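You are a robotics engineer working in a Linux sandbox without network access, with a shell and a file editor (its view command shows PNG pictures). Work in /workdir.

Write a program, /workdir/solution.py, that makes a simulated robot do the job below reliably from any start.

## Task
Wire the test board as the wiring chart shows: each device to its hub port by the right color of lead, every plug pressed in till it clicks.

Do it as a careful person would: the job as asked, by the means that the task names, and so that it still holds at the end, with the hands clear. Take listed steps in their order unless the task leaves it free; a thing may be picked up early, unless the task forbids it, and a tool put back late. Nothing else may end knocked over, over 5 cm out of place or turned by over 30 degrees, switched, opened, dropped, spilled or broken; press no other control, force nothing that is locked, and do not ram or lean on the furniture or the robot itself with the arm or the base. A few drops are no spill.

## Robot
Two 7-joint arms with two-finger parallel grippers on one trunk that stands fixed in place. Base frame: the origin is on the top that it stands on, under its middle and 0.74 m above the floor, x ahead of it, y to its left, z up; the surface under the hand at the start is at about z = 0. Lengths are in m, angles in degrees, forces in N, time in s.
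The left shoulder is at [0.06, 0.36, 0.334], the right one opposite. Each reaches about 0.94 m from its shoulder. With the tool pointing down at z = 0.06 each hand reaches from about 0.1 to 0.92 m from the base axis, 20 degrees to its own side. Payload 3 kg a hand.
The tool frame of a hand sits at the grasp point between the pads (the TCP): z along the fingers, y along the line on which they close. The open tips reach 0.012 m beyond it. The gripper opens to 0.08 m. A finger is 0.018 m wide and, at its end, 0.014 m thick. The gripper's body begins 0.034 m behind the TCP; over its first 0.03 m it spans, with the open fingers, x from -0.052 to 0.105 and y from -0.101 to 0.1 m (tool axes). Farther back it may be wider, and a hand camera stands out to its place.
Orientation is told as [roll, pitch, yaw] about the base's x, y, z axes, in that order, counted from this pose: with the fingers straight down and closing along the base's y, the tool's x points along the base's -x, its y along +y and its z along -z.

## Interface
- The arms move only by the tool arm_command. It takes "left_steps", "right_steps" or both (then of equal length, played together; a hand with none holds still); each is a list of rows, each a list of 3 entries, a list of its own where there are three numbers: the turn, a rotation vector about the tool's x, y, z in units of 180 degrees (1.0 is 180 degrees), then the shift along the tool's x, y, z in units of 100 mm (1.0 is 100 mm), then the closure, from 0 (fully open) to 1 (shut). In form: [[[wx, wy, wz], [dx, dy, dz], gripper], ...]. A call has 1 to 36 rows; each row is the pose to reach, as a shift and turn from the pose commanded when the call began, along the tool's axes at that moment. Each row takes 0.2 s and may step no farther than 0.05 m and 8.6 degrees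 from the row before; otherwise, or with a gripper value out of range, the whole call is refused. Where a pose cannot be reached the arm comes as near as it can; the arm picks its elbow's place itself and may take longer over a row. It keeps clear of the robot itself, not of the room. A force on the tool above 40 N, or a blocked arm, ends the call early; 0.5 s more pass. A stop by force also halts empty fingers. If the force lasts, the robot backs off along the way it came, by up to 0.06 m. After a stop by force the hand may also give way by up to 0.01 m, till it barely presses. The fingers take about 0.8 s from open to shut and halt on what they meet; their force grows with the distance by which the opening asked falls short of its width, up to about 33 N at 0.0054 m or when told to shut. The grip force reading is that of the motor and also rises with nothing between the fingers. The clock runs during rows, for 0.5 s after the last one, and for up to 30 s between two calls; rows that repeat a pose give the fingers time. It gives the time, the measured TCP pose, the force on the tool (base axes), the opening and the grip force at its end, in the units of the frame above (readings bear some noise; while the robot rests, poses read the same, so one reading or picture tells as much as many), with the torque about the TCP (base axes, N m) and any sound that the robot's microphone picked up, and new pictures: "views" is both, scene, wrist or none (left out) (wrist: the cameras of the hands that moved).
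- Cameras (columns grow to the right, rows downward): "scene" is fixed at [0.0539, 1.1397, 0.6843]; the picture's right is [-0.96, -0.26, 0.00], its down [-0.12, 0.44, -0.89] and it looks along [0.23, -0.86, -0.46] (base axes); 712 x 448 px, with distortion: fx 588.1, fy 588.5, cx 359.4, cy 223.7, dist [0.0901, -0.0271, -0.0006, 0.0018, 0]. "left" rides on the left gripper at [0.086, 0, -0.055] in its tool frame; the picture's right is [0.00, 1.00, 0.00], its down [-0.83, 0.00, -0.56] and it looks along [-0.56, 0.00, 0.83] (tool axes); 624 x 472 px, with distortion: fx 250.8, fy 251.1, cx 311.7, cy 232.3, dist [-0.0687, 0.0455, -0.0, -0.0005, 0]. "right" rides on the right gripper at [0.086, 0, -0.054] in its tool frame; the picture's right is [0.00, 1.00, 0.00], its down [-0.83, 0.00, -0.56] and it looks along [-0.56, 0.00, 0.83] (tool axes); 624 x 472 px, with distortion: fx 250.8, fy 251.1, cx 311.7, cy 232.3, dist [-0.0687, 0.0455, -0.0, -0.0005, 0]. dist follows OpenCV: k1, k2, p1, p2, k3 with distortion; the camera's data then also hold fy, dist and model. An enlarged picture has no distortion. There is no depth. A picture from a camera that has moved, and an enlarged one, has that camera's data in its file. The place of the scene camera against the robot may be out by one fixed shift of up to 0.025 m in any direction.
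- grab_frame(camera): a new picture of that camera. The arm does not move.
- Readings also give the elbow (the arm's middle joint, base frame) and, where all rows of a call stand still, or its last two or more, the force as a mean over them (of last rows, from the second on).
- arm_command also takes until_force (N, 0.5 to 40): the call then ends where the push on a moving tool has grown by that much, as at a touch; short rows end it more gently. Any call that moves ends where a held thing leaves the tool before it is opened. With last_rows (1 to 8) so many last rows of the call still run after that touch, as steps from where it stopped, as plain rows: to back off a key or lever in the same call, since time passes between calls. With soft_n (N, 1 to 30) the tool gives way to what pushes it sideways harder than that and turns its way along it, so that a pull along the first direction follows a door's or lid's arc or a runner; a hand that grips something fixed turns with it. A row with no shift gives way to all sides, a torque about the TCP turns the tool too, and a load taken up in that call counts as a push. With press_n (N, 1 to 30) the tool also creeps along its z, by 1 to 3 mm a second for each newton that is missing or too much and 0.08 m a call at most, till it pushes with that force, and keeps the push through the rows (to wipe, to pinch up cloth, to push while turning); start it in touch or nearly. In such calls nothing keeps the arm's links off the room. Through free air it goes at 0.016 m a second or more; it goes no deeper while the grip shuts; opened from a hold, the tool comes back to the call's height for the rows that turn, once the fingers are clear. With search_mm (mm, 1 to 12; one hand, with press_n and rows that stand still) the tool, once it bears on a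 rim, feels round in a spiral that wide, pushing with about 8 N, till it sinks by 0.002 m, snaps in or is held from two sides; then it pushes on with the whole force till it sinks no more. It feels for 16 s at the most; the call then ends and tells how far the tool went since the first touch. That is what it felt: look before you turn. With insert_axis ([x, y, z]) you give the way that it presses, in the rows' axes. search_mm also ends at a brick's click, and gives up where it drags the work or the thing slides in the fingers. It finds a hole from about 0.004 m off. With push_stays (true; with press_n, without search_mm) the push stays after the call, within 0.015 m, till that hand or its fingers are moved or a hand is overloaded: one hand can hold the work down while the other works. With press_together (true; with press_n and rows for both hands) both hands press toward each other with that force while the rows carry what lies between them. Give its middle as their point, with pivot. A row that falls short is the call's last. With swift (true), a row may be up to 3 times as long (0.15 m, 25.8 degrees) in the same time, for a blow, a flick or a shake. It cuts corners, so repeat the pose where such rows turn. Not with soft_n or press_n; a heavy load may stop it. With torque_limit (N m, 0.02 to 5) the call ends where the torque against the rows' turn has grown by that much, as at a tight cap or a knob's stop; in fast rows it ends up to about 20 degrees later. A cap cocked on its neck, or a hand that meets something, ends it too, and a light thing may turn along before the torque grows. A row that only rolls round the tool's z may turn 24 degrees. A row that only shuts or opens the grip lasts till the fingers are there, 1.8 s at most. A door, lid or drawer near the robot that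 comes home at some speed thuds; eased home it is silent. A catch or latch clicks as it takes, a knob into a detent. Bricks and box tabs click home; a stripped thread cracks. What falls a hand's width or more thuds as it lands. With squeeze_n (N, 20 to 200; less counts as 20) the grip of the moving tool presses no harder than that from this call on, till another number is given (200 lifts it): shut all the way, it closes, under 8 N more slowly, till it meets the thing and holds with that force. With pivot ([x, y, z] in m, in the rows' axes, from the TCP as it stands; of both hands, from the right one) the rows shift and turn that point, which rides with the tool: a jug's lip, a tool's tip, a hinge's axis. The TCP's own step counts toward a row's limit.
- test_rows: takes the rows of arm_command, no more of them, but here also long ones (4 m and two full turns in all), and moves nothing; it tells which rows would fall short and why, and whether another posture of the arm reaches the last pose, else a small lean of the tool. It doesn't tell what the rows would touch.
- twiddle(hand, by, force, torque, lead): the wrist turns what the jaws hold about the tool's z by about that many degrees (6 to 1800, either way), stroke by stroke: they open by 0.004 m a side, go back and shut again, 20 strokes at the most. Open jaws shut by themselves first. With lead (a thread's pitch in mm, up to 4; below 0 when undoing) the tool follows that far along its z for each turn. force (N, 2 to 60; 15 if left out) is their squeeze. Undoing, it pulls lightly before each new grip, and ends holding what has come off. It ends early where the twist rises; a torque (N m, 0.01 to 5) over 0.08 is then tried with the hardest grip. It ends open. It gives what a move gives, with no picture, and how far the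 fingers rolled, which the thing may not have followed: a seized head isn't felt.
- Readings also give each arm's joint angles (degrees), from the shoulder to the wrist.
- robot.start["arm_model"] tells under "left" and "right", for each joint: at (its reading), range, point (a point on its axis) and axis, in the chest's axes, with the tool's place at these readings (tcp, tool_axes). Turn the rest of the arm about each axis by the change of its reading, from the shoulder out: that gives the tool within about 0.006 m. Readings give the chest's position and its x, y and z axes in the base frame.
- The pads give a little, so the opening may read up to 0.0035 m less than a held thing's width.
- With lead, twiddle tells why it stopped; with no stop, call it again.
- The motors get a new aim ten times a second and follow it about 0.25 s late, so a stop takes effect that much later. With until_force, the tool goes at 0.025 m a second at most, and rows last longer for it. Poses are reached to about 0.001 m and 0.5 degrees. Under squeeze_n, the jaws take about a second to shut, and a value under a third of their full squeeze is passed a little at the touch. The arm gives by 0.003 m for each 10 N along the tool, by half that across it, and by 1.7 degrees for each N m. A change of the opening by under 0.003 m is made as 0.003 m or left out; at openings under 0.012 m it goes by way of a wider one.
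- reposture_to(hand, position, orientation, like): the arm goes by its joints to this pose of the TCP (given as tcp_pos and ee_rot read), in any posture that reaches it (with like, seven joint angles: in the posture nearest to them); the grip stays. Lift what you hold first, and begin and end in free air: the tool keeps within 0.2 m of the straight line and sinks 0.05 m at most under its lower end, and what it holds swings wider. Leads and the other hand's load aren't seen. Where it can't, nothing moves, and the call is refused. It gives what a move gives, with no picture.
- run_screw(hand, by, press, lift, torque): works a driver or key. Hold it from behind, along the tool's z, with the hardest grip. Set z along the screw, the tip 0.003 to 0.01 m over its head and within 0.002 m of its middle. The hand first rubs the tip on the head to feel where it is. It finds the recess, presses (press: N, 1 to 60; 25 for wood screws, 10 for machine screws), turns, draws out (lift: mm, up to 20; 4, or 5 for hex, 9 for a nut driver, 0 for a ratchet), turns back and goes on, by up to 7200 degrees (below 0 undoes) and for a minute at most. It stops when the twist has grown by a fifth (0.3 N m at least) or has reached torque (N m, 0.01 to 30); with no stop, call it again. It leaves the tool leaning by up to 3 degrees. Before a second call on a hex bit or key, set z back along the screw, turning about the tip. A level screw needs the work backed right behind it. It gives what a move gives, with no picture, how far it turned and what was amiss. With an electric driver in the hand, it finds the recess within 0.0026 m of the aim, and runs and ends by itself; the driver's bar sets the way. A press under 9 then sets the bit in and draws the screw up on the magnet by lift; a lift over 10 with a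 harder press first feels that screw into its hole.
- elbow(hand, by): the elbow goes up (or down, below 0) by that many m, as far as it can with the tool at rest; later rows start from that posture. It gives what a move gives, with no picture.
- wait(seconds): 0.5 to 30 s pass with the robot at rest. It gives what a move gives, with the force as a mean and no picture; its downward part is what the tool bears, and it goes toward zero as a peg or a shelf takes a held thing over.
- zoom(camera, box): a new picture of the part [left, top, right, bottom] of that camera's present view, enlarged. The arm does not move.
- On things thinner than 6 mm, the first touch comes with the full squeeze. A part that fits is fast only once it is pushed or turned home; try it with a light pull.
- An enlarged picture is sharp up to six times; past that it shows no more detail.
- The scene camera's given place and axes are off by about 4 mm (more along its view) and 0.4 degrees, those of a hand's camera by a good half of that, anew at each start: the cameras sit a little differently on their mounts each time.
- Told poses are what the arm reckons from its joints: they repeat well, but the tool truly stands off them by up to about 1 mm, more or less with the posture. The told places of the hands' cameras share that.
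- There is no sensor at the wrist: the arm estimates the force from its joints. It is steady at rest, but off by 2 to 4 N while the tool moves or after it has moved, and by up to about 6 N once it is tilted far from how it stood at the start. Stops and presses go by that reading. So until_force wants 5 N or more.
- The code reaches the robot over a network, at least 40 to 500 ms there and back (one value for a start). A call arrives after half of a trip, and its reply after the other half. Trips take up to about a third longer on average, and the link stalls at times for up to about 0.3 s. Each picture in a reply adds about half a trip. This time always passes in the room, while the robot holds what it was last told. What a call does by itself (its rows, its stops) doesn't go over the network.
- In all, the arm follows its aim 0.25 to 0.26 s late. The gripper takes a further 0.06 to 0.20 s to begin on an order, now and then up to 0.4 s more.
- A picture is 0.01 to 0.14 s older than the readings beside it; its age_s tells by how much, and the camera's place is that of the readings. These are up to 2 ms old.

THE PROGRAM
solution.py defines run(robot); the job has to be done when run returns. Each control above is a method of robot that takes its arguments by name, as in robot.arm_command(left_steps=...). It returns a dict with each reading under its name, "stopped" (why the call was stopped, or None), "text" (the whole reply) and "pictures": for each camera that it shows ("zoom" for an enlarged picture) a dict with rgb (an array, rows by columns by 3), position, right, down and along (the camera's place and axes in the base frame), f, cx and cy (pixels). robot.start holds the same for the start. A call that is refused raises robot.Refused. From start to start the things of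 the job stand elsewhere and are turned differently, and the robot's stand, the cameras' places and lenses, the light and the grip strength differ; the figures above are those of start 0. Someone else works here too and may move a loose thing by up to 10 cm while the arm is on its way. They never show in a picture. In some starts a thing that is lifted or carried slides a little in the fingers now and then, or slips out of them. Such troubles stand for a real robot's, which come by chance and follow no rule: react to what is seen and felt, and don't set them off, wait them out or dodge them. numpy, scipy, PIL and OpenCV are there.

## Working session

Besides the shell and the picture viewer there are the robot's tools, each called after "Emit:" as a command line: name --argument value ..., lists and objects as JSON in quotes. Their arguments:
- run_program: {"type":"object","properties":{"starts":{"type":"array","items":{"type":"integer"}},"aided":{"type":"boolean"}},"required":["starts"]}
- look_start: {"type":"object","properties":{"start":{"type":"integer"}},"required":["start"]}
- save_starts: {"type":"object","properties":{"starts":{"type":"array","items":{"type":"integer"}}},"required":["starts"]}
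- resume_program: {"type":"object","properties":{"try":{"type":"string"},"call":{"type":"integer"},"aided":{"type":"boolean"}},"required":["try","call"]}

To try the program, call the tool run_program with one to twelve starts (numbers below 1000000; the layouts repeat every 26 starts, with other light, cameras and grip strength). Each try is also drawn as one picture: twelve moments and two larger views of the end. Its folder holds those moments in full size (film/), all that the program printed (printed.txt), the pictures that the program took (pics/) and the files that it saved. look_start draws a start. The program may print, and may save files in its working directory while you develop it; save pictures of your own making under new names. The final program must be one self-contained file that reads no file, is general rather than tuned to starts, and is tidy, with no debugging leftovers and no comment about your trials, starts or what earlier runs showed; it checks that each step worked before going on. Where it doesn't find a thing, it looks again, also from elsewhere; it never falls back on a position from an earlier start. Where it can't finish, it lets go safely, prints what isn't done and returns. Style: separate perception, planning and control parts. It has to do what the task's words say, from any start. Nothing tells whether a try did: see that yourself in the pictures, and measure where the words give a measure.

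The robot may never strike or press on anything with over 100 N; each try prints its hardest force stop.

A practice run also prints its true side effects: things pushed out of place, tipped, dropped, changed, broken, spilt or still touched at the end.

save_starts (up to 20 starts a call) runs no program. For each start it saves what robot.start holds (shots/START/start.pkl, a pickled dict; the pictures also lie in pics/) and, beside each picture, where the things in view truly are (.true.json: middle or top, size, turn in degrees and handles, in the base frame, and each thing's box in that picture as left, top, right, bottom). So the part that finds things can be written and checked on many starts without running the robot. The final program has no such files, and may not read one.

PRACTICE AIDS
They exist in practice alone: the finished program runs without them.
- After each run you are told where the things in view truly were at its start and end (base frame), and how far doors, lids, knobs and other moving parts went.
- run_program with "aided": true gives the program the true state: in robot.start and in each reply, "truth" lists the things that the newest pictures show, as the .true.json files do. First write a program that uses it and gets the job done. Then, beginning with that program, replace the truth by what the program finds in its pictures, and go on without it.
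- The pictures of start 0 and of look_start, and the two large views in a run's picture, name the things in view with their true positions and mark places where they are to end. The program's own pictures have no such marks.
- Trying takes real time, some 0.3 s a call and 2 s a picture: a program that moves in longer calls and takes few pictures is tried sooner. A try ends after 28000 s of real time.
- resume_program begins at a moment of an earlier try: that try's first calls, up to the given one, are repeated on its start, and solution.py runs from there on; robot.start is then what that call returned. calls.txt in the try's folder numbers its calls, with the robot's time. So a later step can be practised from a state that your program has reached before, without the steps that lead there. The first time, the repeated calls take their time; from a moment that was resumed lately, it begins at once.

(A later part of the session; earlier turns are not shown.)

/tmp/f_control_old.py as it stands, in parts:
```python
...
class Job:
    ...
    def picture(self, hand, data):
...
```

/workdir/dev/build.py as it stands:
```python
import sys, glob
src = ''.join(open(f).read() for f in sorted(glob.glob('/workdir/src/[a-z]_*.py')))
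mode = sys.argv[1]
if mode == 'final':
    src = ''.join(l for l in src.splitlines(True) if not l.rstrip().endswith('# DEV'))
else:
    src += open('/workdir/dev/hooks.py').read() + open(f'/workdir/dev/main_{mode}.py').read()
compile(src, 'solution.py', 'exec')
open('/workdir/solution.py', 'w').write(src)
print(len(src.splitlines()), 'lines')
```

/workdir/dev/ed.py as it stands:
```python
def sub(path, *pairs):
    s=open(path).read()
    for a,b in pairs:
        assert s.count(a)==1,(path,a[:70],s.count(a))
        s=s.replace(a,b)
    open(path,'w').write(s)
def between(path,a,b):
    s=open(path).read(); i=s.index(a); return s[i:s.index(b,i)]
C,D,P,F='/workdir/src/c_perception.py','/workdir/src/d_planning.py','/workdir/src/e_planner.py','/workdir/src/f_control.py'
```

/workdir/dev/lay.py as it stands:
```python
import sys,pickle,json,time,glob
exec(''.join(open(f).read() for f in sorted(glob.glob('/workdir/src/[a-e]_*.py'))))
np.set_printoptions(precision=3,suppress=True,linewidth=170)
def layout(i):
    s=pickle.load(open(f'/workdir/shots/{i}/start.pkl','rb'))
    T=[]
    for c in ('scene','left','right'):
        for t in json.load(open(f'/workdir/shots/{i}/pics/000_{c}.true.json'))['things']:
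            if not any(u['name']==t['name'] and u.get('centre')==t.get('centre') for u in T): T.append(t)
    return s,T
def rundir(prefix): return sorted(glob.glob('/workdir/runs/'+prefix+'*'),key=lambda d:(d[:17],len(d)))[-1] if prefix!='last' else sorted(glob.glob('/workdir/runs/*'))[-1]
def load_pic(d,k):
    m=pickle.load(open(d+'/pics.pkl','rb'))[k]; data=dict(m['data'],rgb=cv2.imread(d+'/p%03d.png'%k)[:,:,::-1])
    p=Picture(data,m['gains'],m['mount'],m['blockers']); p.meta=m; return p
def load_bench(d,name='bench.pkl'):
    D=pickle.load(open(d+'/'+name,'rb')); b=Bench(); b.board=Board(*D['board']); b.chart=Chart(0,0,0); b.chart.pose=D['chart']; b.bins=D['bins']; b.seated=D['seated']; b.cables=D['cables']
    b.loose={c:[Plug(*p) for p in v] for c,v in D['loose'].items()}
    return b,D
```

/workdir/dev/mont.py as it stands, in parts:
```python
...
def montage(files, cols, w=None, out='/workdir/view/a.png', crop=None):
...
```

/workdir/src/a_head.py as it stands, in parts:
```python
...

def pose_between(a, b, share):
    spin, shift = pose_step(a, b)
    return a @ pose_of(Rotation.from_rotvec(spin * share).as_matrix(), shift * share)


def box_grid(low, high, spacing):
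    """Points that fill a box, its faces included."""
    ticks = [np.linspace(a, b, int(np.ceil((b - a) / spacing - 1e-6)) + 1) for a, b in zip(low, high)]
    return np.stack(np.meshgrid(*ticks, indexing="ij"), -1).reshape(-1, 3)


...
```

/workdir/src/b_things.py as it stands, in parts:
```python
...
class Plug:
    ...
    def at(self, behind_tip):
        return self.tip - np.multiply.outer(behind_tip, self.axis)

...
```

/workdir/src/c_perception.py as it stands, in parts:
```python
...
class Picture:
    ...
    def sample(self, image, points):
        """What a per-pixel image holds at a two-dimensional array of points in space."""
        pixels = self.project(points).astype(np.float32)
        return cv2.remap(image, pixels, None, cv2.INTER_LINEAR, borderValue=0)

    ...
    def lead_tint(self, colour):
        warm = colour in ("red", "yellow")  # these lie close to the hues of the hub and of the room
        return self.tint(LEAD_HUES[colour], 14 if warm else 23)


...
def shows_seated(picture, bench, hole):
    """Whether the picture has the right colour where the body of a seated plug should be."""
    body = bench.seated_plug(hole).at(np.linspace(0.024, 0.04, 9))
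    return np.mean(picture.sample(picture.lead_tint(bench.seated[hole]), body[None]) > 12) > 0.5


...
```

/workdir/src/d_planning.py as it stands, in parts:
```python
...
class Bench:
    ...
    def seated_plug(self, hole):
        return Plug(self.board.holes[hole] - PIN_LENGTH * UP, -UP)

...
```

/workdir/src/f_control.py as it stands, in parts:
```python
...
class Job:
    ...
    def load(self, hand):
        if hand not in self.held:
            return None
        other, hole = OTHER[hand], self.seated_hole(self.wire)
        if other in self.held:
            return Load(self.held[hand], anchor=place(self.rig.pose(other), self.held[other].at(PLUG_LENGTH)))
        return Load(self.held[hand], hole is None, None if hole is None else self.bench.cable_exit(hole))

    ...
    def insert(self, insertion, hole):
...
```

View /workdir/view/a.png

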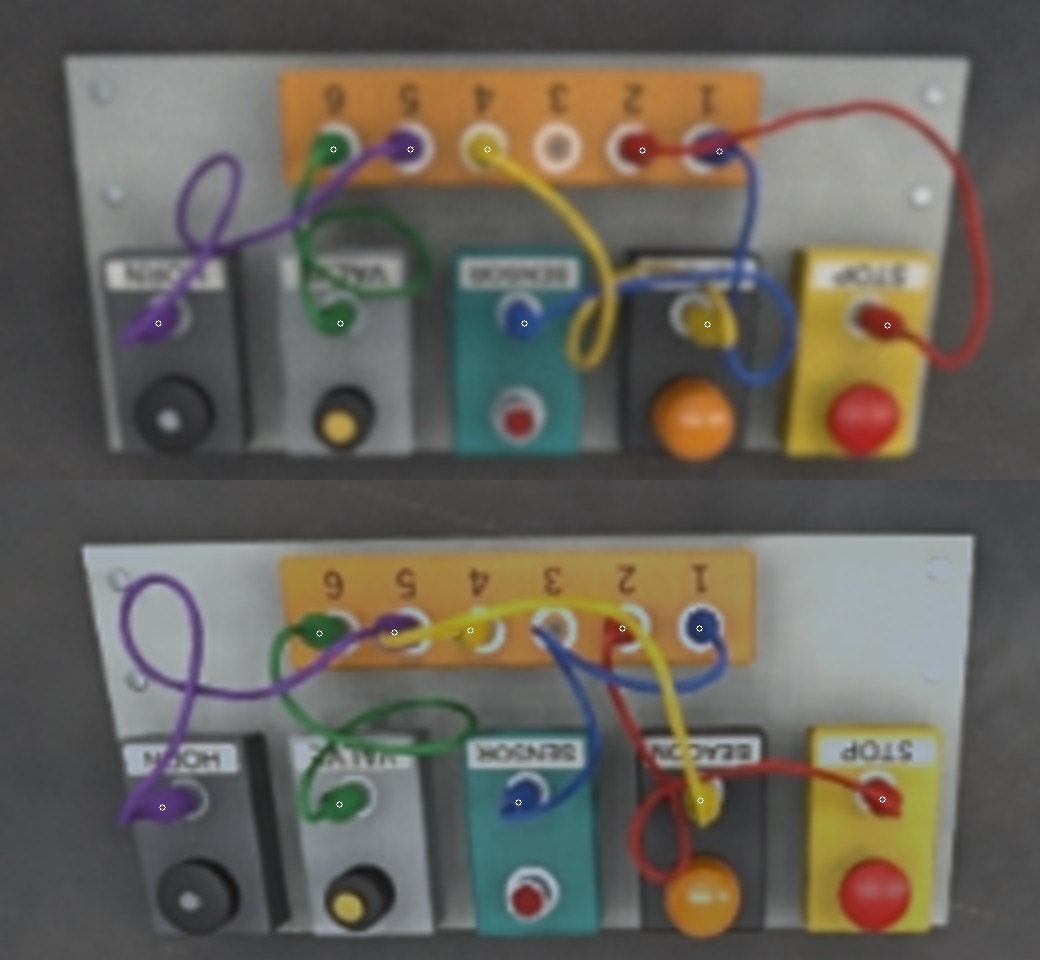

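```bash
cd /workdir && cat > /tmp/e2.py <<'EOF'
exec(open('/workdir/dev/ed.py').read())
sub(C,('''    body = bench.seated_plug(hole).at(np.linspace(0.024, 0.04, 9))
    return np.mean(picture.sample(picture.lead_tint(bench.seated[hole]), body[None]) > 12) > 0.5''',
'''    body = bench.seated_plug(hole).middle + box_grid([-0.005, -0.005, -0.007], [0.005, 0.005, 0.007], 0.0025)
    return np.mean(picture.sample(picture.lead_tint(bench.seated[hole]), body[None]) > 12) > 0.45'''))
sub('/workdir/src/a_head.py',(between('/workdir/src/a_head.py','def pose_between','def box_grid'),''))
EOF
python3 /tmp/e2.py; python3 dev/build.py full
cat > /tmp/t.py <<'EOF'
exec(open('/workdir/dev/lay.py').read())
for s in (2,6,7,8,11):
    d='/workdir/runs/028_start%d'%s
    b,D=load_bench(d); n=len(pickle.load(open(d+'/pics.pkl','rb'))); p=load_pic(d,n-1)
    out=[]
    for h in b.seated:
        body=b.seated_plug(h).middle + box_grid([-0.005, -0.005, -0.007], [0.005, 0.005, 0.007], 0.0025); out.append('%s%d:%.2f'%(b.seated[h][0],h,np.mean(p.sample(p.lead_tint(b.seated[h]),body[None])>12)))
    print(s,all(shows_seated(p,b,h) for h in b.seated),*out)
EOF
python3 /tmp/t.py
```

```text
2028 lines
2 True b0:0.70 b8:1.00 p4:0.87 p10:1.00 y3:1.00 y7:1.00 r6:0.84 r1:1.00 g5:0.82 g9:1.00
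6 False g5:0.71 g9:0.85 p4:0.73 p10:0.99 b0:0.00 b8:1.00 y3:1.00 y7:1.00 r6:0.75 r1:0.92
7 True g5:0.74 g9:0.95 b0:0.77 b8:1.00 p4:0.91 p10:1.00 y3:1.00 y7:1.00 r1:0.97 r6:0.78
8 True g5:0.81 g9:0.96 b0:0.87 b8:1.00 p4:0.92 p10:0.99 y3:1.00 y7:1.00 r1:0.97 r6:0.90
11 False g5:0.70 g9:0.99 p4:0.26 p10:1.00 r1:0.42 r6:0.93 b0:0.92 b8:1.00 y3:1.00 y7:1.00
```

Emit:
run_program --starts '[12,13,14,15,16,17,18,19,20,21,23,24]' --aided true

```text
start 12: the program ran to its end; ended at 3279 s after 2060 calls; force stops 0; side effects: none; picture: runs/032_start12/film.png
truly, at the start (base frame, m): red lead middle [0.39, 0.404, 0.004]; red plug middle [0.343, 0.315, 0.008], turned 166.0 degrees; red plug middle [0.392, 0.304, 0.008], turned 167.0 degrees; yellow lead middle [0.234, -0.414, 0.004]; yellow plug middle [0.245, -0.315, 0.008], turned -21.0 degrees; yellow plug middle [0.292, -0.333, 0.008], turned 159.0 degrees; blue lead middle [0.371, -0.369, 0.004]; blue plug middle [0.353, -0.271, 0.008], turned 175.0 degrees; blue plug middle [0.403, -0.274, 0.008], turned -4.0 degrees; green lead middle [0.214, 0.288, 0.004]; green plug middle [0.144, 0.217, 0.008], turned 150.0 degrees; green plug middle [0.187, 0.192, 0.008], turned -30.0 degrees; purple lead middle [0.484, 0.302, 0.004]; purple plug middle [0.504, 0.204, 0.008], turned 26.0 degrees; purple plug middle [0.549, 0.226, 0.008], turned -154.0 degrees; wiring chart middle [0.56, -0.062, 0.133], turned -83.0 degrees
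truly, at the end (base frame, m): red lead middle [0.288, 0.127, 0.077]; red plug middle [0.26, 0.049, 0.05], turned 60.0 degrees; red plug middle [0.333, 0.161, 0.051], turned 14.0 degrees; yellow lead middle [0.288, 0.047, 0.079]; yellow plug middle [0.26, -0.015, 0.05], turned -166.0 degrees; yellow plug middle [0.332, 0.081, 0.05], turned -151.0 degrees; blue lead middle [0.304, 0.019, 0.078]; blue plug middle [0.331, 0.0, 0.05], turned -61.0 degrees; blue plug middle [0.26, 0.08, 0.05], turned -124.0 degrees; green lead middle [0.258, -0.074, 0.036]; green plug middle [0.187, -0.117, 0.008], turned -85.0 degrees; green plug middle [0.2, -0.081, 0.008], turned 1.0 degrees; purple lead middle [0.157, -0.196, 0.012]; purple plug middle [0.205, -0.156, 0.009], turned -143.0 degrees; purple plug middle [0.126, -0.162, 0.008], turned -27.0 degrees
Setback: the hanging green plug is not to be seen
Setback: the hanging green plug is not to be seen
Setback: the hanging green plug is not to be seen
Setback: the hanging green plug is not to be seen
Setback: the hanging green plug is not to be seen
Setback: the hanging green plug is not to be seen
Setback: the hanging green plug is not to be seen
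Setback: the hanging green plug is not to be seen
Setback: the hanging green plug is not to be seen
Setback: the hanging green plug is not to be seen
Setback: the hanging green plug is not to be seen
Setback: the hanging green plug is not to be seen
Setback: the hanging green plug is not to be seen
Setback: the hanging green plug is not to be seen
Setback: the hanging green plug is not to be seen
Setback: the hanging green plug is not to be seen
Setback: the hanging green plug is not to be seen
Setback: the blue plug does not click in
Setback: the blue plug does not click in
Setback: the blue plug does not click in
Setback: the hanging purple plug is not to be seen
Setback: the hanging purple plug is not to be seen
Setback: the hanging purple plug is not to be seen
Setback: the hanging purple plug is not to be seen
Setback: the hanging purple plug is not to be seen
Setback: the hanging purple plug is not to be seen
Setback: the hanging purple plug is not to be seen
Setback: the hanging purple plug is not to be seen
Setback: the hanging purple plug is not to be seen
Setback: the hanging purple plug is not to be seen
Setback: the hanging purple plug is not to be seen
Setback: the hanging purple plug is not to be seen
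Setback: the hanging purple plug is not to be seen
Setback: the right hand cannot catch the hanging purple plug
Setback: the hanging purple plug is not to be seen
Setback: the hanging purple plug is not to be seen
Done: red lead from device 1 to port 2.
Done: yellow lead from device 2 to port 4.
Not done: green lead from device 4 to port 6.
Done: blue lead from device 3 to port 1.
Not done: purple lead from device 5 to port 5.
calls 2059 pics 556 cpu 295 seated 6

start 13: the program ran to its end; ended at 1120 s after 562 calls; force stops 0; side effects: none; picture: runs/032_start13/film.png
truly, at the start (base frame, m): red lead middle [0.366, 0.381, 0.004]; red plug middle [0.34, 0.284, 0.008], turned 179.0 degrees; red plug middle [0.39, 0.284, 0.008], turned 179.0 degrees; yellow lead middle [0.33, -0.361, 0.004]; yellow plug middle [0.291, -0.269, 0.008], turned -142.0 degrees; blue lead middle [0.436, -0.296, 0.004]; blue plug middle [0.458, -0.199, 0.008], turned 152.0 degrees; blue plug middle [0.502, -0.221, 0.008], turned -27.0 degrees; green lead middle [0.248, 0.417, 0.004]; green plug middle [0.233, 0.319, 0.008], turned -174.0 degrees; green plug middle [0.283, 0.324, 0.008], turned 6.0 degrees; purple lead middle [0.462, 0.276, 0.004]; purple plug middle [0.446, 0.177, 0.008], turned 6.0 degrees; purple plug middle [0.496, 0.182, 0.008], turned -175.0 degrees; wiring chart middle [0.626, 0.09, 0.133], turned -90.0 degrees; parts carton middle [0.687, -0.43, 0.032], turned -90.0 degrees
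truly, at the end (base frame, m): red lead middle [0.307, 0.129, 0.08]; red plug middle [0.333, 0.16, 0.05], turned 19.0 degrees; red plug middle [0.26, 0.048, 0.05], turned 33.0 degrees; yellow lead middle [0.306, 0.047, 0.073]; yellow plug middle [0.26, -0.016, 0.05], turned -169.0 degrees; yellow plug middle [0.333, 0.08, 0.05], turned -150.0 degrees; blue lead middle [0.31, 0.071, 0.071]; blue plug middle [0.26, 0.08, 0.05], turned -105.0 degrees; blue plug middle [0.332, 0.0, 0.05], turned -31.0 degrees; green lead middle [0.305, -0.066, 0.069]; green plug middle [0.332, -0.08, 0.05], turned -164.0 degrees; green plug middle [0.26, -0.081, 0.05], turned -59.0 degrees; purple lead middle [0.278, -0.139, 0.07]; purple plug middle [0.333, -0.16, 0.05], turned -43.0 degrees; purple plug middle [0.26, -0.048, 0.05], turned -43.0 degrees
Done: red lead from device 1 to port 2.
Done: yellow lead from device 2 to port 4.
Done: green lead from device 4 to port 6.
Done: blue lead from device 3 to port 1.
Done: purple lead from device 5 to port 5.
calls 560 pics 99 cpu 115 seated 10

start 14: the program ran to its end; ended at 1083 s after 589 calls; force stops 0; side effects: none; picture: runs/032_start14/film.png
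truly, at the start (base frame, m): red lead middle [0.432, 0.272, 0.004]; red plug middle [0.453, 0.174, 0.008], turned -154.0 degrees; red plug middle [0.498, 0.197, 0.008], turned -153.0 degrees; yellow plug middle [0.313, -0.283, 0.008], turned -175.0 degrees; blue lead middle [0.397, -0.413, 0.004]; blue plug middle [0.377, -0.315, 0.008], turned 176.0 degrees; blue plug middle [0.427, -0.318, 0.008], turned -2.0 degrees; green lead middle [0.259, 0.381, 0.004]; green plug middle [0.241, 0.283, 0.008], turned -176.0 degrees; green plug middle [0.291, 0.286, 0.008], turned 5.0 degrees; purple lead middle [0.542, 0.366, 0.004]; purple plug middle [0.504, 0.274, 0.008], turned -8.0 degrees; purple plug middle [0.554, 0.267, 0.008], turned 172.0 degrees; wiring chart middle [0.648, -0.042, 0.133], turned -92.0 degrees; parts carton middle [0.687, 0.55, 0.032], turned -85.0 degrees; parts bin middle [0.675, 0.55, 0.038], turned -87.0 degrees
truly, at the end (base frame, m): red lead middle [0.278, 0.142, 0.07]; red plug middle [0.26, 0.049, 0.05], turned 75.0 degrees; red plug middle [0.332, 0.161, 0.05], turned 34.0 degrees; yellow lead middle [0.284, 0.072, 0.072]; yellow plug middle [0.333, 0.08, 0.05], turned -163.0 degrees; yellow plug middle [0.261, -0.015, 0.05], turned -136.0 degrees; blue lead middle [0.314, 0.072, 0.081]; blue plug middle [0.26, 0.081, 0.05], turned -117.0 degrees; blue plug middle [0.332, 0.001, 0.05], turned -42.0 degrees; green lead middle [0.295, -0.114, 0.068]; green plug middle [0.26, -0.081, 0.05], turned -45.0 degrees; green plug middle [0.331, -0.08, 0.05], turned 161.0 degrees; purple lead middle [0.302, -0.133, 0.095]; purple plug middle [0.26, -0.049, 0.05], turned -43.0 degrees; purple plug middle [0.332, -0.161, 0.051], turned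 -20.0 degrees
Done: red lead from device 1 to port 2.
Done: yellow lead from device 2 to port 4.
Done: green lead from device 4 to port 6.
Done: blue lead from device 3 to port 1.
Done: purple lead from device 5 to port 5.
calls 589 pics 109 cpu 102 seated 10

start 15: the program ran to its end; ended at 2068 s after 1203 calls; force stops 0; side effects: none; picture: runs/032_start15/film.png
truly, at the start (base frame, m): red lead middle [0.34, 0.37, 0.004]; red plug middle [0.332, 0.27, 0.008], turned -170.0 degrees; red plug middle [0.381, 0.279, 0.008], turned -170.0 degrees; yellow lead middle [0.271, -0.398, 0.004]; yellow plug middle [0.228, -0.308, 0.008], turned 13.0 degrees; yellow plug middle [0.271, -0.301, 0.008], turned 14.0 degrees; blue lead middle [0.345, -0.377, 0.004]; blue plug middle [0.323, -0.279, 0.008], turned 180.0 degrees; blue plug middle [0.374, -0.281, 0.008], turned -2.0 degrees; green lead middle [0.259, 0.393, 0.004]; green plug middle [0.207, 0.308, 0.008], turned 163.0 degrees; green plug middle [0.255, 0.293, 0.008], turned -17.0 degrees; purple lead middle [0.513, 0.31, 0.004]; purple plug middle [0.52, 0.21, 0.008], turned 18.0 degrees; purple plug middle [0.568, 0.226, 0.008], turned -162.0 degrees; wiring chart middle [0.643, -0.081, 0.133], turned -93.0 degrees
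truly, at the end (base frame, m): red lead middle [0.279, 0.145, 0.078]; red plug middle [0.26, 0.049, 0.05], turned 75.0 degrees; red plug middle [0.332, 0.161, 0.05], turned 15.0 degrees; yellow lead middle [0.3, 0.05, 0.072]; yellow plug middle [0.26, -0.016, 0.05], turned -138.0 degrees; yellow plug middle [0.333, 0.08, 0.05], turned -155.0 degrees; blue lead middle [0.314, 0.072, 0.079]; blue plug middle [0.26, 0.08, 0.05], turned -121.0 degrees; blue plug middle [0.332, 0.0, 0.05], turned -32.0 degrees; green lead middle [0.193, -0.043, 0.026]; green plug middle [0.164, -0.074, 0.008], turned 14.0 degrees; green plug middle [0.286, -0.064, 0.028], turned 172.0 degrees; purple lead middle [0.282, -0.138, 0.065]; purple plug middle [0.333, -0.16, 0.05], turned -26.0 degrees; purple plug middle [0.26, -0.048, 0.05], turned -56.0 degrees
Setback: the hanging green plug is not to be seen
Setback: the hanging green plug is not to be seen
Setback: the hanging green plug is not to be seen
Setback: the hanging green plug is not to be seen
Setback: the hanging green plug is not to be seen
Setback: the hanging green plug is not to be seen
Setback: the hanging green plug is not to be seen
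Setback: the hanging green plug is not to be seen
Setback: the hanging green plug is not to be seen
Setback: the hanging green plug is not to be seen
Setback: the hanging green plug is not to be seen
Setback: the hanging green plug is not to be seen
Setback: the hanging green plug is not to be seen
Setback: the hanging green plug is not to be seen
Setback: the hanging green plug is not to be seen
Setback: the hanging green plug is not to be seen
Setback: the hanging green plug is not to be seen
Done: red lead from device 1 to port 2.
Done: yellow lead from device 2 to port 4.
Not done: green lead from device 4 to port 6.
Done: blue lead from device 3 to port 1.
Done: purple lead from device 5 to port 5.
calls 1203 pics 317 cpu 186 seated 8

start 16: the program ran to its end; ended at 1984 s after 1174 calls; force stops 0; side effects: none; picture: runs/032_start16/film.png
truly, at the start (base frame, m): red plug middle [0.382, 0.25, 0.008], turned -165.0 degrees; yellow lead middle [0.23, -0.45, 0.004]; yellow plug middle [0.216, -0.351, 0.008], turned -7.0 degrees; yellow plug middle [0.266, -0.357, 0.008], turned 173.0 degrees; blue lead middle [0.324, -0.437, 0.004]; blue plug middle [0.338, -0.338, 0.008], turned 157.0 degrees; blue plug middle [0.384, -0.357, 0.008], turned -22.0 degrees; green plug middle [0.117, 0.108, 0.008], turned -146.0 degrees; purple lead middle [0.426, 0.355, 0.004]; purple plug middle [0.453, 0.258, 0.008], turned 30.0 degrees; purple plug middle [0.496, 0.283, 0.008], turned -150.0 degrees; wiring chart middle [0.573, -0.152, 0.133], turned -89.0 degrees; parts carton middle [0.687, 0.5, 0.032], turned -85.0 degrees; parts bin middle [0.675, 0.5, 0.038], turned -87.0 degrees; parts carton middle [0.687, -0.48, 0.032], turned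 -90.0 degrees; parts bin middle [0.675, -0.48, 0.038], turned -92.0 degrees
truly, at the end (base frame, m): red lead middle [0.283, 0.047, 0.077]; red plug middle [0.332, 0.11, 0.05], turned -128.0 degrees; red plug middle [0.26, -0.003, 0.05], turned -57.0 degrees; yellow lead middle [0.299, -0.01, 0.078]; yellow plug middle [0.26, -0.065, 0.05], turned -148.0 degrees; yellow plug middle [0.332, 0.03, 0.05], turned -148.0 degrees; blue lead middle [0.294, -0.017, 0.074]; blue plug middle [0.332, -0.05, 0.05], turned -62.0 degrees; blue plug middle [0.26, 0.031, 0.05], turned -135.0 degrees; green lead middle [0.193, -0.086, 0.028]; green plug middle [0.164, -0.115, 0.008], turned 13.0 degrees; green plug middle [0.285, -0.113, 0.025], turned 178.0 degrees; purple lead middle [0.32, -0.152, 0.072]; purple plug middle [0.332, -0.209, 0.05], turned 178.0 degrees; purple plug middle [0.26, -0.098, 0.05], turned -60.0 degrees
Setback: the hanging green plug is not to be seen
Setback: the hanging green plug is not to be seen
Setback: the hanging green plug is not to be seen
Setback: the hanging green plug is not to be seen
Setback: the hanging green plug is not to be seen
Setback: the hanging green plug is not to be seen
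Setback: the hanging green plug is not to be seen
Setback: the hanging green plug is not to be seen
Setback: the hanging green plug is not to be seen
Setback: the hanging green plug is not to be seen
Setback: the hanging green plug is not to be seen
Setback: the hanging green plug is not to be seen
Setback: the hanging green plug is not to be seen
Setback: the hanging green plug is not to be seen
Setback: the hanging green plug is not to be seen
Setback: the hanging green plug is not to be seen
Setback: the hanging green plug is not to be seen
Done: red lead from device 1 to port 2.
Done: yellow lead from device 2 to port 4.
Not done: green lead from device 4 to port 6.
Done: blue lead from device 3 to port 1.
Done: purple lead from device 5 to port 5.
calls 1174 pics 316 cpu 181 seated 8

start 17: the program ran to its end; ended at 1019 s after 611 calls; force stops 0; side effects: none; picture: runs/032_start17/film.png
truly, at the start (base frame, m): red lead middle [0.339, 0.365, 0.004]; red plug middle [0.314, 0.268, 0.008], turned 180.0 degrees; red plug middle [0.364, 0.268, 0.008], turned 180.0 degrees; yellow lead middle [0.237, -0.371, 0.004]; yellow plug middle [0.251, -0.272, 0.008], turned -23.0 degrees; yellow plug middle [0.297, -0.292, 0.008], turned 157.0 degrees; blue lead middle [0.403, -0.378, 0.004]; blue plug middle [0.429, -0.282, 0.008], turned 150.0 degrees; blue plug middle [0.473, -0.306, 0.008], turned -29.0 degrees; green lead middle [0.261, 0.372, 0.004]; green plug middle [0.197, 0.296, 0.008], turned 154.0 degrees; green plug middle [0.242, 0.275, 0.008], turned -25.0 degrees; purple lead middle [0.484, 0.392, 0.004]; purple plug middle [0.432, 0.307, 0.008], turned -17.0 degrees; purple plug middle [0.48, 0.292, 0.008], turned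 163.0 degrees; wiring chart middle [0.567, 0.002, 0.133], turned -96.0 degrees
truly, at the end (base frame, m): red lead middle [0.297, 0.098, 0.079]; red plug middle [0.26, 0.049, 0.05], turned 73.0 degrees; red plug middle [0.333, 0.16, 0.05], turned 15.0 degrees; yellow lead middle [0.284, 0.067, 0.066]; yellow plug middle [0.333, 0.08, 0.05], turned -163.0 degrees; yellow plug middle [0.261, -0.015, 0.05], turned -162.0 degrees; blue lead middle [0.314, 0.072, 0.074]; blue plug middle [0.261, 0.08, 0.051], turned -107.0 degrees; blue plug middle [0.332, 0.0, 0.05], turned -42.0 degrees; green lead middle [0.301, -0.065, 0.069]; green plug middle [0.332, -0.08, 0.05], turned -165.0 degrees; green plug middle [0.26, -0.081, 0.05], turned -61.0 degrees; purple lead middle [0.312, -0.112, 0.06]; purple plug middle [0.332, -0.16, 0.05], turned 151.0 degrees; purple plug middle [0.261, -0.048, 0.05], turned -48.0 degrees
Setback: the hanging green plug is not to be seen
Done: red lead from device 1 to port 2.
Done: yellow lead from device 2 to port 4.
Done: green lead from device 4 to port 6.
Done: blue lead from device 3 to port 1.
Done: purple lead from device 5 to port 5.
calls 610 pics 116 cpu 107 seated 10

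start 18: the program ran to its end; ended at 2061 s after 1181 calls; force stops 0; side effects: none; picture: runs/032_start18/film.png
truly, at the start (base frame, m): red lead middle [0.368, 0.259, 0.004]; red plug middle [0.33, 0.166, 0.008], turned 172.0 degrees; red plug middle [0.379, 0.16, 0.008], turned 172.0 degrees; yellow lead middle [0.252, -0.471, 0.004]; yellow plug middle [0.265, -0.372, 0.008], turned -22.0 degrees; yellow plug middle [0.311, -0.39, 0.008], turned 158.0 degrees; blue lead middle [0.396, -0.465, 0.004]; blue plug middle [0.413, -0.366, 0.008], turned 155.0 degrees; blue plug middle [0.459, -0.386, 0.008], turned -24.0 degrees; green lead middle [0.195, 0.253, 0.004]; purple lead middle [0.446, 0.306, 0.004]; purple plug middle [0.427, 0.208, 0.008], turned 4.0 degrees; purple plug middle [0.477, 0.211, 0.008], turned -176.0 degrees; wiring chart middle [0.627, -0.102, 0.133], turned -92.0 degrees; parts carton middle [0.687, 0.45, 0.032], turned -85.0 degrees; parts bin middle [0.675, 0.45, 0.038], turned -87.0 degrees
truly, at the end (base frame, m): red lead middle [0.281, 0.001, 0.078]; red plug middle [0.332, 0.059, 0.05], turned -143.0 degrees; red plug middle [0.26, -0.053, 0.051], turned -74.0 degrees; yellow lead middle [0.274, -0.076, 0.092]; yellow plug middle [0.26, -0.117, 0.051], turned 136.0 degrees; yellow plug middle [0.332, -0.021, 0.05], turned 2.0 degrees; blue lead middle [0.319, -0.037, 0.075]; blue plug middle [0.261, -0.02, 0.05], turned -152.0 degrees; blue plug middle [0.332, -0.1, 0.05], turned -48.0 degrees; green lead middle [0.386, 0.339, 0.015]; green plug middle [0.39, 0.47, 0.008], turned -165.0 degrees; green plug middle [0.336, 0.274, 0.007], turned 57.0 degrees; purple lead middle [0.292, -0.21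, 0.065]; purple plug middle [0.26, -0.148, 0.05], turned -41.0 degrees; purple plug middle [0.332, -0.26, 0.05], turned 121.0 degrees
Setback: the hanging green plug is not to be seen
Setback: the hanging green plug is not to be seen
Setback: the hanging green plug is not to be seen
Setback: the hanging green plug is not to be seen
Setback: the hanging green plug is not to be seen
Setback: the hanging green plug is not to be seen
Setback: the hanging green plug is not to be seen
Setback: the hanging green plug is not to be seen
Setback: the hanging green plug is not to be seen
Setback: the hanging green plug is not to be seen
Setback: the hanging green plug is not to be seen
Setback: the hanging green plug is not to be seen
Setback: the hanging green plug is not to be seen
Setback: the hanging green plug is not to be seen
Setback: the hanging green plug is not to be seen
Setback: the hanging green plug is not to be seen
Setback: the hanging green plug is not to be seen
Done: red lead from device 1 to port 2.
Done: yellow lead from device 2 to port 4.
Not done: green lead from device 4 to port 6.
Done: blue lead from device 3 to port 1.
Done: purple lead from device 5 to port 5.
calls 1180 pics 308 cpu 146 seated 8

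start 19: the program ran to its end; ended at 1033 s after 578 calls; force stops 0; side effects: none; picture: runs/032_start19/film.png
truly, at the start (base frame, m): red lead middle [0.354, 0.387, 0.004]; red plug middle [0.344, 0.288, 0.008], turned -172.0 degrees; red plug middle [0.393, 0.295, 0.008], turned -171.0 degrees; yellow lead middle [0.292, -0.368, 0.004]; yellow plug middle [0.222, -0.298, 0.008], turned 31.0 degrees; yellow plug middle [0.264, -0.272, 0.008], turned -149.0 degrees; blue lead middle [0.447, -0.371, 0.004]; blue plug middle [0.374, -0.302, 0.008], turned -149.0 degrees; blue plug middle [0.417, -0.275, 0.008], turned 33.0 degrees; green lead middle [0.236, 0.351, 0.004]; green plug middle [0.243, 0.252, 0.008], turned -162.0 degrees; green plug middle [0.29, 0.267, 0.008], turned 19.0 degrees; purple lead middle [0.499, 0.348, 0.004]; purple plug middle [0.451, 0.26, 0.008], turned -14.0 degrees; purple plug middle [0.5, 0.248, 0.008], turned 166.0 degrees; wiring chart middle [0.595, -0.037, 0.133], turned -101.0 degrees
truly, at the end (base frame, m): red lead middle [0.279, 0.147, 0.085]; red plug middle [0.26, 0.049, 0.05], turned 95.0 degrees; red plug middle [0.332, 0.161, 0.05], turned 16.0 degrees; yellow lead middle [0.297, 0.045, 0.072]; yellow plug middle [0.26, -0.016, 0.05], turned -162.0 degrees; yellow plug middle [0.332, 0.081, 0.05], turned -154.0 degrees; blue lead middle [0.317, 0.072, 0.086]; blue plug middle [0.26, 0.081, 0.051], turned -128.0 degrees; blue plug middle [0.332, 0.001, 0.05], turned -39.0 degrees; green lead middle [0.305, -0.07, 0.064]; green plug middle [0.331, -0.08, 0.05], turned -166.0 degrees; green plug middle [0.26, -0.081, 0.05], turned -53.0 degrees; purple lead middle [0.288, -0.115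, 0.078]; purple plug middle [0.26, -0.048, 0.05], turned -76.0 degrees; purple plug middle [0.333, -0.16, 0.05], turned 93.0 degrees
Done: red lead from device 1 to port 2.
Done: yellow lead from device 2 to port 4.
Done: green lead from device 4 to port 6.
Done: blue lead from device 3 to port 1.
Done: purple lead from device 5 to port 5.
calls 576 pics 101 cpu 105 seated 10

start 20: the program ran to its end; ended at 982 s after 590 calls; force stops 0; side effects: none; picture: runs/032_start20/film.png
truly, at the start (base frame, m): red lead middle [0.462, 0.311, 0.004]; red plug middle [0.437, 0.214, 0.008], turned 180.0 degrees; red plug middle [0.487, 0.214, 0.008], turned 180.0 degrees; yellow lead middle [0.207, -0.293, 0.004]; yellow plug middle [0.184, -0.196, 0.008], turned -1.0 degrees; yellow plug middle [0.234, -0.197, 0.008], turned 179.0 degrees; blue lead middle [0.434, -0.315, 0.004]; blue plug middle [0.385, -0.228, 0.008], turned -166.0 degrees; blue plug middle [0.433, -0.215, 0.008], turned 15.0 degrees; green lead middle [0.315, 0.407, 0.004]; green plug middle [0.243, 0.338, 0.008], turned 148.0 degrees; green plug middle [0.286, 0.312, 0.008], turned -31.0 degrees; purple lead middle [0.621, 0.344, 0.004]; purple plug middle [0.57, 0.258, 0.008], turned -16.0 degrees; purple plug middle [0.618, 0.244, 0.008], turned 164.0 degrees; wiring chart middle [0.593, -0.062, 0.133], turned -84.0 degrees
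truly, at the end (base frame, m): red lead middle [0.293, 0.168, 0.066]; red plug middle [0.26, 0.099, 0.05], turned 70.0 degrees; red plug middle [0.333, 0.21, 0.05], turned 19.0 degrees; yellow lead middle [0.301, 0.097, 0.068]; yellow plug middle [0.26, 0.034, 0.05], turned -162.0 degrees; yellow plug middle [0.332, 0.13, 0.05], turned -140.0 degrees; blue lead middle [0.315, 0.123, 0.079]; blue plug middle [0.261, 0.13, 0.05], turned -119.0 degrees; blue plug middle [0.332, 0.051, 0.05], turned -26.0 degrees; green lead middle [0.303, -0.023, 0.061]; green plug middle [0.331, -0.03, 0.05], turned -135.0 degrees; green plug middle [0.26, -0.03, 0.05], turned -29.0 degrees; purple lead middle [0.284, -0.065, 0.074]; purple plug middle [0.26, 0.001, 0.05], turned -74.0 degrees; purple plug middle [0.332, -0.11, 0.05], turned 112.0 degrees
Done: red lead from device 1 to port 2.
Done: yellow lead from device 2 to port 4.
Done: green lead from device 4 to port 6.
Done: blue lead from device 3 to port 1.
Done: purple lead from device 5 to port 5.
calls 589 pics 108 cpu 99 seated 10

start 21: the program ran to its end; ended at 1937 s after 1161 calls; force stops 0; side effects: none; picture: runs/032_start21/film.png
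truly, at the start (base frame, m): red lead middle [0.295, 0.37, 0.004]; red plug middle [0.326, 0.274, 0.008], turned -148.0 degrees; red plug middle [0.368, 0.301, 0.008], turned -148.0 degrees; yellow lead middle [0.257, -0.37, 0.004]; yellow plug middle [0.259, -0.27, 0.008], turned -16.0 degrees; yellow plug middle [0.307, -0.283, 0.008], turned 164.0 degrees; blue lead middle [0.365, -0.373, 0.004]; blue plug middle [0.351, -0.275, 0.008], turned 173.0 degrees; blue plug middle [0.401, -0.28, 0.008], turned -6.0 degrees; purple lead middle [0.605, 0.28, 0.004]; purple plug middle [0.56, 0.19, 0.008], turned -12.0 degrees; purple plug middle [0.609, 0.18, 0.008], turned 168.0 degrees; wiring chart middle [0.592, -0.116, 0.133], turned -93.0 degrees; parts carton middle [0.687, 0.55, 0.032], turned -85.0 degrees; parts bin middle [0.675, 0.55, 0.038], turned -87.0 degrees
truly, at the end (base frame, m): red lead middle [0.294, 0.107, 0.104]; red plug middle [0.26, 0.049, 0.05], turned 74.0 degrees; red plug middle [0.332, 0.161, 0.05], turned 16.0 degrees; yellow lead middle [0.298, 0.041, 0.076]; yellow plug middle [0.261, -0.015, 0.05], turned -153.0 degrees; yellow plug middle [0.333, 0.08, 0.05], turned -161.0 degrees; blue lead middle [0.296, 0.04, 0.071]; blue plug middle [0.332, 0.0, 0.05], turned -79.0 degrees; blue plug middle [0.26, 0.081, 0.05], turned -136.0 degrees; green lead middle [0.245, -0.084, 0.022]; green plug middle [0.169, -0.139, 0.008], turned -77.0 degrees; green plug middle [0.192, -0.097, 0.008], turned 16.0 degrees; purple lead middle [0.287, -0.113, 0.07]; purple plug middle [0.26, -0.049, 0.05], turned -55.0 degrees; purple plug middle [0.332, -0.16, 0.05], turned 122.0 degrees
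Setback: the hanging green plug is not to be seen
Setback: the hanging green plug is not to be seen
Setback: the hanging green plug is not to be seen
Setback: the hanging green plug is not to be seen
Setback: the hanging green plug is not to be seen
Setback: the hanging green plug is not to be seen
Setback: the hanging green plug is not to be seen
Setback: the hanging green plug is not to be seen
Setback: the hanging green plug is not to be seen
Setback: the hanging green plug is not to be seen
Setback: the hanging green plug is not to be seen
Setback: the hanging green plug is not to be seen
Setback: the hanging green plug is not to be seen
Setback: the hanging green plug is not to be seen
Setback: the hanging green plug is not to be seen
Setback: the hanging green plug is not to be seen
Setback: the hanging green plug is not to be seen
Done: red lead from device 1 to port 2.
Done: yellow lead from device 2 to port 4.
Not done: green lead from device 4 to port 6.
Done: blue lead from device 3 to port 1.
Done: purple lead from device 5 to port 5.
calls 1161 pics 303 cpu 138 seated 8

start 23: the program ran to its end; ended at 3588 s after 1969 calls; force stops 1, the hardest at 40 N; side effects: none; picture: runs/032_start23/film.png
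truly, at the start (base frame, m): red lead middle [0.328, 0.32, 0.004]; red plug middle [0.314, 0.221, 0.008], turned -174.0 degrees; red plug middle [0.363, 0.226, 0.008], turned -174.0 degrees; yellow lead middle [0.198, -0.461, 0.004]; yellow plug middle [0.172, -0.365, 0.008], turned 1.0 degrees; yellow plug middle [0.221, -0.364, 0.008], turned -179.0 degrees; blue lead middle [0.451, -0.463, 0.004]; blue plug middle [0.452, -0.363, 0.008], turned 164.0 degrees; blue plug middle [0.501, -0.376, 0.008], turned -15.0 degrees; green plug middle [0.176, 0.092, 0.008], turned 36.0 degrees; purple lead middle [0.446, 0.277, 0.004]; purple plug middle [0.471, 0.18, 0.008], turned 29.0 degrees; purple plug middle [0.515, 0.205, 0.008], turned -151.0 degrees; parts carton middle [0.687, 0.45, 0.032], turned -85.0 degrees; parts bin middle [0.675, 0.45, 0.038], turned -87.0 degrees; wiring chart middle [0.57, -0.096, 0.133], turned -80.0 degrees
truly, at the end (base frame, m): red lead middle [0.194, -0.066, 0.038]; red plug middle [0.191, -0.125, 0.008], turned 42.0 degrees; red plug middle [0.186, -0.094, 0.008], turned 65.0 degrees; yellow lead middle [0.198, -0.461, 0.004]; yellow plug middle [0.172, -0.365, 0.008], turned 1.0 degrees; yellow plug middle [0.221, -0.364, 0.008], turned -179.0 degrees; blue lead middle [0.3, -0.075, 0.065]; blue plug middle [0.332, -0.1, 0.05], turned 144.0 degrees; blue plug middle [0.26, -0.02, 0.05], turned 167.0 degrees; green lead middle [0.181, -0.032, 0.021]; green plug middle [0.166, -0.067, 0.008], turned 69.0 degrees; green plug middle [0.249, -0.061, 0.041], turned -172.0 degrees; purple lead middle [0.316, -0.208, 0.071]; purple plug middle [0.332, -0.26, 0.05], turned 152.0 degrees; purple plug middle [0.26, -0.149, 0.05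], turned -59.0 degrees
n plug is not to be seen
Setback: the hanging green plug is not to be seen
Setback: the hanging green plug is not to be seen
Setback: the hanging green plug is not to be seen
Setback: the hanging green plug is not to be seen
Setback: the hanging green plug is not to be seen
Setback: the hanging green plug is not to be seen
Setback: the hanging green plug is not to be seen
Setback: the hanging green plug is not to be seen
Setback: the hanging green plug is not to be seen
Setback: the hanging green plug is not to be seen
Setback: the hanging green plug is not to be seen
Setback: the hanging green plug is not to be seen
Setback: the hanging green plug is not to be seen
Setback: the hanging green plug is not to be seen
Setback: the hanging green plug is not to be seen
Setback: the left hand fell short of its aim: None
Setback: the left hand fell short of its aim: stopped in row 2 (left hand): the force on the tool passed its limit at 40 N (the readings are from after the stop); the commanded pose is now the measured one
Setback: the right hand cannot catch the hanging red plug
Setback: the right hand cannot catch the hanging red plug
Setback: the right hand cannot catch the hanging red plug
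Setback: the right hand cannot catch the hanging red plug
Setback: the right hand cannot catch the hanging red plug
Setback: the right hand cannot catch the hanging red plug
Setback: the right hand cannot catch the hanging red plug
Setback: the right hand cannot catch the hanging red plug
Setback: the right hand cannot catch the hanging red plug
Setback: the right hand cannot catch the hanging red plug
Setback: the right hand cannot catch the hanging red plug
Setback: the right hand cannot catch the hanging red plug
Setback: the right hand cannot catch the hanging red plug
Setback: the right hand cannot catch the hanging red plug
Setback: the right hand cannot catch the hanging red plug
Setback: no plug can be picked up
Setback: no plug can be picked up
Setback: no plug can be picked up
Setback: no plug can be picked up
Setback: no plug can be picked up
Setback: no plug can be picked up
Setback: no plug can be picked up
Setback: no plug can be picked up
Setback: no plug can be picked up
Setback: no plug can be picked up
Not done: red lead from device 1 to port 2.
Not done: yellow lead from device 2 to port 4.
Not done: green lead from device 4 to port 6.
Done: blue lead from device 3 to port 1.
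Done: purple lead from device 5 to port 5.
calls 1968 pics 488 cpu 283 seated 4

start 24: the program ran to its end; ended at 1331 s after 760 calls; force stops 0; side effects: none; picture: runs/032_start24/film.png
truly, at the start (base frame, m): red lead middle [0.362, 0.275, 0.004]; red plug middle [0.347, 0.176, 0.008], turned -175.0 degrees; red plug middle [0.396, 0.181, 0.008], turned -175.0 degrees; yellow lead middle [0.229, -0.486, 0.004]; yellow plug middle [0.163, -0.411, 0.008], turned 27.0 degrees; yellow plug middle [0.208, -0.388, 0.008], turned -154.0 degrees; blue lead middle [0.379, -0.482, 0.004]; blue plug middle [0.386, -0.383, 0.008], turned 160.0 degrees; blue plug middle [0.433, -0.398, 0.008], turned -18.0 degrees; green lead middle [0.25, 0.239, 0.004]; green plug middle [0.211, 0.148, 0.008], turned -37.0 degrees; purple lead middle [0.491, 0.261, 0.004]; purple plug middle [0.464, 0.165, 0.008], turned -1.0 degrees; purple plug middle [0.514, 0.163, 0.008], turned 179.0 degrees; wiring chart middle [0.612, -0.174, 0.133], turned -84.0 degrees; parts carton middle [0.687, 0.45, 0.032], turned -85.0 degrees
truly, at the end (base frame, m): red lead middle [0.29, 0.014, 0.072]; red plug middle [0.331, 0.06, 0.05], turned -93.0 degrees; red plug middle [0.26, -0.052, 0.05], turned -26.0 degrees; yellow lead middle [0.229, -0.486, 0.004]; yellow plug middle [0.163, -0.411, 0.008], turned 27.0 degrees; yellow plug middle [0.208, -0.388, 0.008], turned -154.0 degrees; blue lead middle [0.281, -0.107, 0.092]; blue plug middle [0.26, -0.021, 0.05], turned 135.0 degrees; blue plug middle [0.333, -0.1, 0.05], turned 134.0 degrees; green lead middle [0.297, -0.211, 0.066]; green plug middle [0.26, -0.18, 0.05], turned -35.0 degrees; green plug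 middle [0.332, -0.181, 0.05], turned 167.0 degrees; purple lead middle [0.285, -0.218, 0.072]; purple plug middle [0.26, -0.149, 0.05], turned -78.0 degrees; purple plug middle [0.332, -0.26, 0.05], turned 93.0 degrees
Setback: the hanging green plug is not to be seen
Setback: the hanging green plug is not to be seen
Setback: the hanging green plug is not to be seen
Setback: no plug can be picked up
Setback: no plug can be picked up
Setback: no plug can be picked up
Setback: no plug can be picked up
Setback: no plug can be picked up
Setback: no plug can be picked up
Setback: no plug can be picked up
Setback: no plug can be picked up
Setback: no plug can be picked up
Setback: no plug can be picked up
Done: red lead from device 1 to port 2.
Not done: yellow lead from device 2 to port 4.
Done: green lead from device 4 to port 6.
Done: blue lead from device 3 to port 1.
Done: purple lead from device 5 to port 5.
calls 760 pics 161 cpu 130 seated 8
```

```bash
cd /workdir; cat dev/mont.py; for s in 12 15 17 24; do echo == $s; grep -n -m1 -B32 "SETBACK" runs/032_start$s/log.txt | cut -c1-200 | grep -v "pic " | tail -7;  grep -m1 -B3 "SETBACK" runs/032_start$s/log.txt | head -2; done
```

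```text
import sys, cv2, numpy as np, glob, os
def montage(files, cols, w=None, out='/workdir/view/a.png', crop=None):
    ims=[]
    for f in files:
        im=cv2.imread(f)
        if im is None: continue
        if crop: im=im[crop[1]:crop[3],crop[0]:crop[2]]
        w=w or im.shape[1]
        im=cv2.resize(im,(w,int(im.shape[0]*w/im.shape[1])),interpolation=cv2.INTER_AREA)
        cv2.putText(im,os.path.basename(f)[:-4],(4,14),0,0.45,(0,255,255),1); ims.append(im)
    h=max(i.shape[0] for i in ims)
    ims=[np.pad(i,((0,h-i.shape[0]),(0,0),(0,0))) for i in ims]
    while len(ims)%cols: ims.append(np.zeros_like(ims[0]))
    cv2.imwrite(out,np.vstack([np.hstack(ims[i:i+cols]) for i in range(0,len(ims),cols)]))
if __name__=='__main__':
    d=sorted(glob.glob('/workdir/runs/*'))[-1] if sys.argv[1]=='last' else sorted(glob.glob('/workdir/runs/'+sys.argv[1]+'*'))[-1]
    fs=[]
    for n in sys.argv[4:]: fs+=sorted(glob.glob(d+'/'+n+'.png'))
    montage(fs,int(sys.argv[2]),int(sys.argv[3]))
== 12
78-82 t131 rep r [0.3418, -0.4195, 0.5611] [-14, -52, 0, 132, 2, 90, -32] F [1.1, 1.8, 1.1] gap 0.0735   
79-83 t133 rep r [0.2721, -0.5878, 0.5699] [-44, -40, -2, 120, -1, 100, -44] F [1.0, 3.0, -1.1] gap 0.0735   
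80-84 t135 rep l [0.3082, -0.1274, 0.4631] [53, -1, 8, 100, 7, 84, 15] F [0.5, 0.3, -2.3] gap 0.0141   
81-85 t136 rep l [0.3049, -0.1565, 0.4596] [55, 3, 10, 95, 0, 84, 5] F [0.6, 2.3, 0.2] gap 0.0141   
82-86 t139 rep r [0.3265, -0.3152, 0.3403] [-16, -28, -3, 151, 35, 100, -122] F [4.4, -0.1, 2.9] gap 0.0735   
83-87 t140 rep r [0.345, -0.224, 0.2639] [-5, -9, 0, 151, 50, 94, -150] F [4.3, 1.9, 4.4] gap 0.0735   
94:    SETBACK the hanging green plug is not to be seen
    pic 25 right call 104
    pic 26 right call 106
== 15
307-307 t530 rep r [0.3421, -0.4203, 0.562] [-12, -52, -1, 131, 1, 90, -30] F [1.3, 0.1, -1.2] gap 0.0745   
308-308 t532 rep r [0.2729, -0.5893, 0.5695] [-45, -40, -1, 120, -1, 100, -44] F [0.6, -0.2, -1.7] gap 0.0745   
309-309 t534 rep l [0.3139, -0.0629, 0.5289] [43, -10, 5, 103, 26, 92, 38] F [4.0, -2.2, -3.1] gap 0.0139   
310-310 t536 rep l [0.3044, -0.1607, 0.4611] [51, 3, 14, 96, -1, 82, 5] F [1.0, 0.7, -0.3] gap 0.0139   
311-311 t539 rep r [0.326, -0.3181, 0.3401] [-16, -28, -3, 150, 35, 100, -122] F [2.2, 1.4, -1.7] gap 0.0745   
312-312 t541 rep r [0.3442, -0.2278, 0.2644] [-6, -9, 0, 151, 49, 94, -150] F [2.0, 1.8, -1.6] gap 0.0745   
323:    SETBACK the hanging green plug is not to be seen
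    pic 70 right call 329
    pic 71 right call 331
== 17
201-200 t335 rep r [0.3415, -0.4195, 0.5616] [-14, -53, 0, 132, 2, 90, -32] F [0.8, 2.2, 4.2] gap 0.0745   
202-201 t337 rep r [0.2727, -0.5876, 0.5697] [-44, -40, -2, 120, -1, 100, -44] F [0.5, 1.8, 2.3] gap 0.0745   
203-202 t339 rep l [0.3154, -0.0619, 0.5288] [44, -9, 4, 102, 26, 94, 38] F [0.2, 0.8, 0.9] gap 0.014   
204-203 t340 rep l [0.3043, -0.1614, 0.4606] [65, 4, 0, 94, 0, 84, 5] F [0.5, 1.2, 0.4] gap 0.014   
205-204 t343 rep r [0.3267, -0.3179, 0.3403] [-16, -28, -2, 150, 35, 100, -122] F [0.9, -3.2, 1.0] gap 0.0745   
206-205 t344 rep r [0.3447, -0.2279, 0.2637] [-6, -9, 0, 151, 50, 94, -150] F [0.6, -2.4, 2.8] gap 0.0745   
217:    SETBACK the hanging green plug is not to be seen
    pic 45 right call 222
    pic 46 right call 224
== 24
77-81 t135 arm r [0.2974, 0.0123, 0.5399] [56, -42, 0, 142, 10, 40, -14] F [2.0, -0.6, -1.3] gap 0.0737   
78-82 t138 rep r [0.3416, -0.4194, 0.5619] [-14, -52, 0, 131, 2, 90, -32] F [-0.2, 0.3, -0.2] gap 0.0737   
79-83 t139 rep r [0.2726, -0.5885, 0.5702] [-44, -40, -2, 120, -1, 100, -44] F [-1.5, 0.9, 0.6] gap 0.0737   
80-84 t141 rep l [0.3257, -0.1153, 0.4735] [50, -3, 3, 102, 22, 83, 47] F [-1.2, 1.2, -1.0] gap 0.0141   
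81-85 t143 rep l [0.3244, -0.2478, 0.4613] [64, 23, 4, 68, 0, 92, 22] F [-0.1, 0.6, -1.2] gap 0.0141   
82-86 t147 rep r [0.38, -0.3015, 0.2641] [-36, 5, 25, 134, 32, 104, -156] F [3.1, -0.5, 0.4] gap 0.0737   
93:    SETBACK the hanging green plug is not to be seen
    pic 25 right call 103
    pic 26 right call 105
```

```bash
cd /workdir && python3 - <<'EOF'
import sys; sys.path.insert(0,'dev')
from mont import montage
montage(['runs/032_start12/p026.png','runs/032_start15/p071.png','runs/032_start17/p046.png','runs/032_start24/p026.png'],2,624)
EOF
```

```text
(no output)
```

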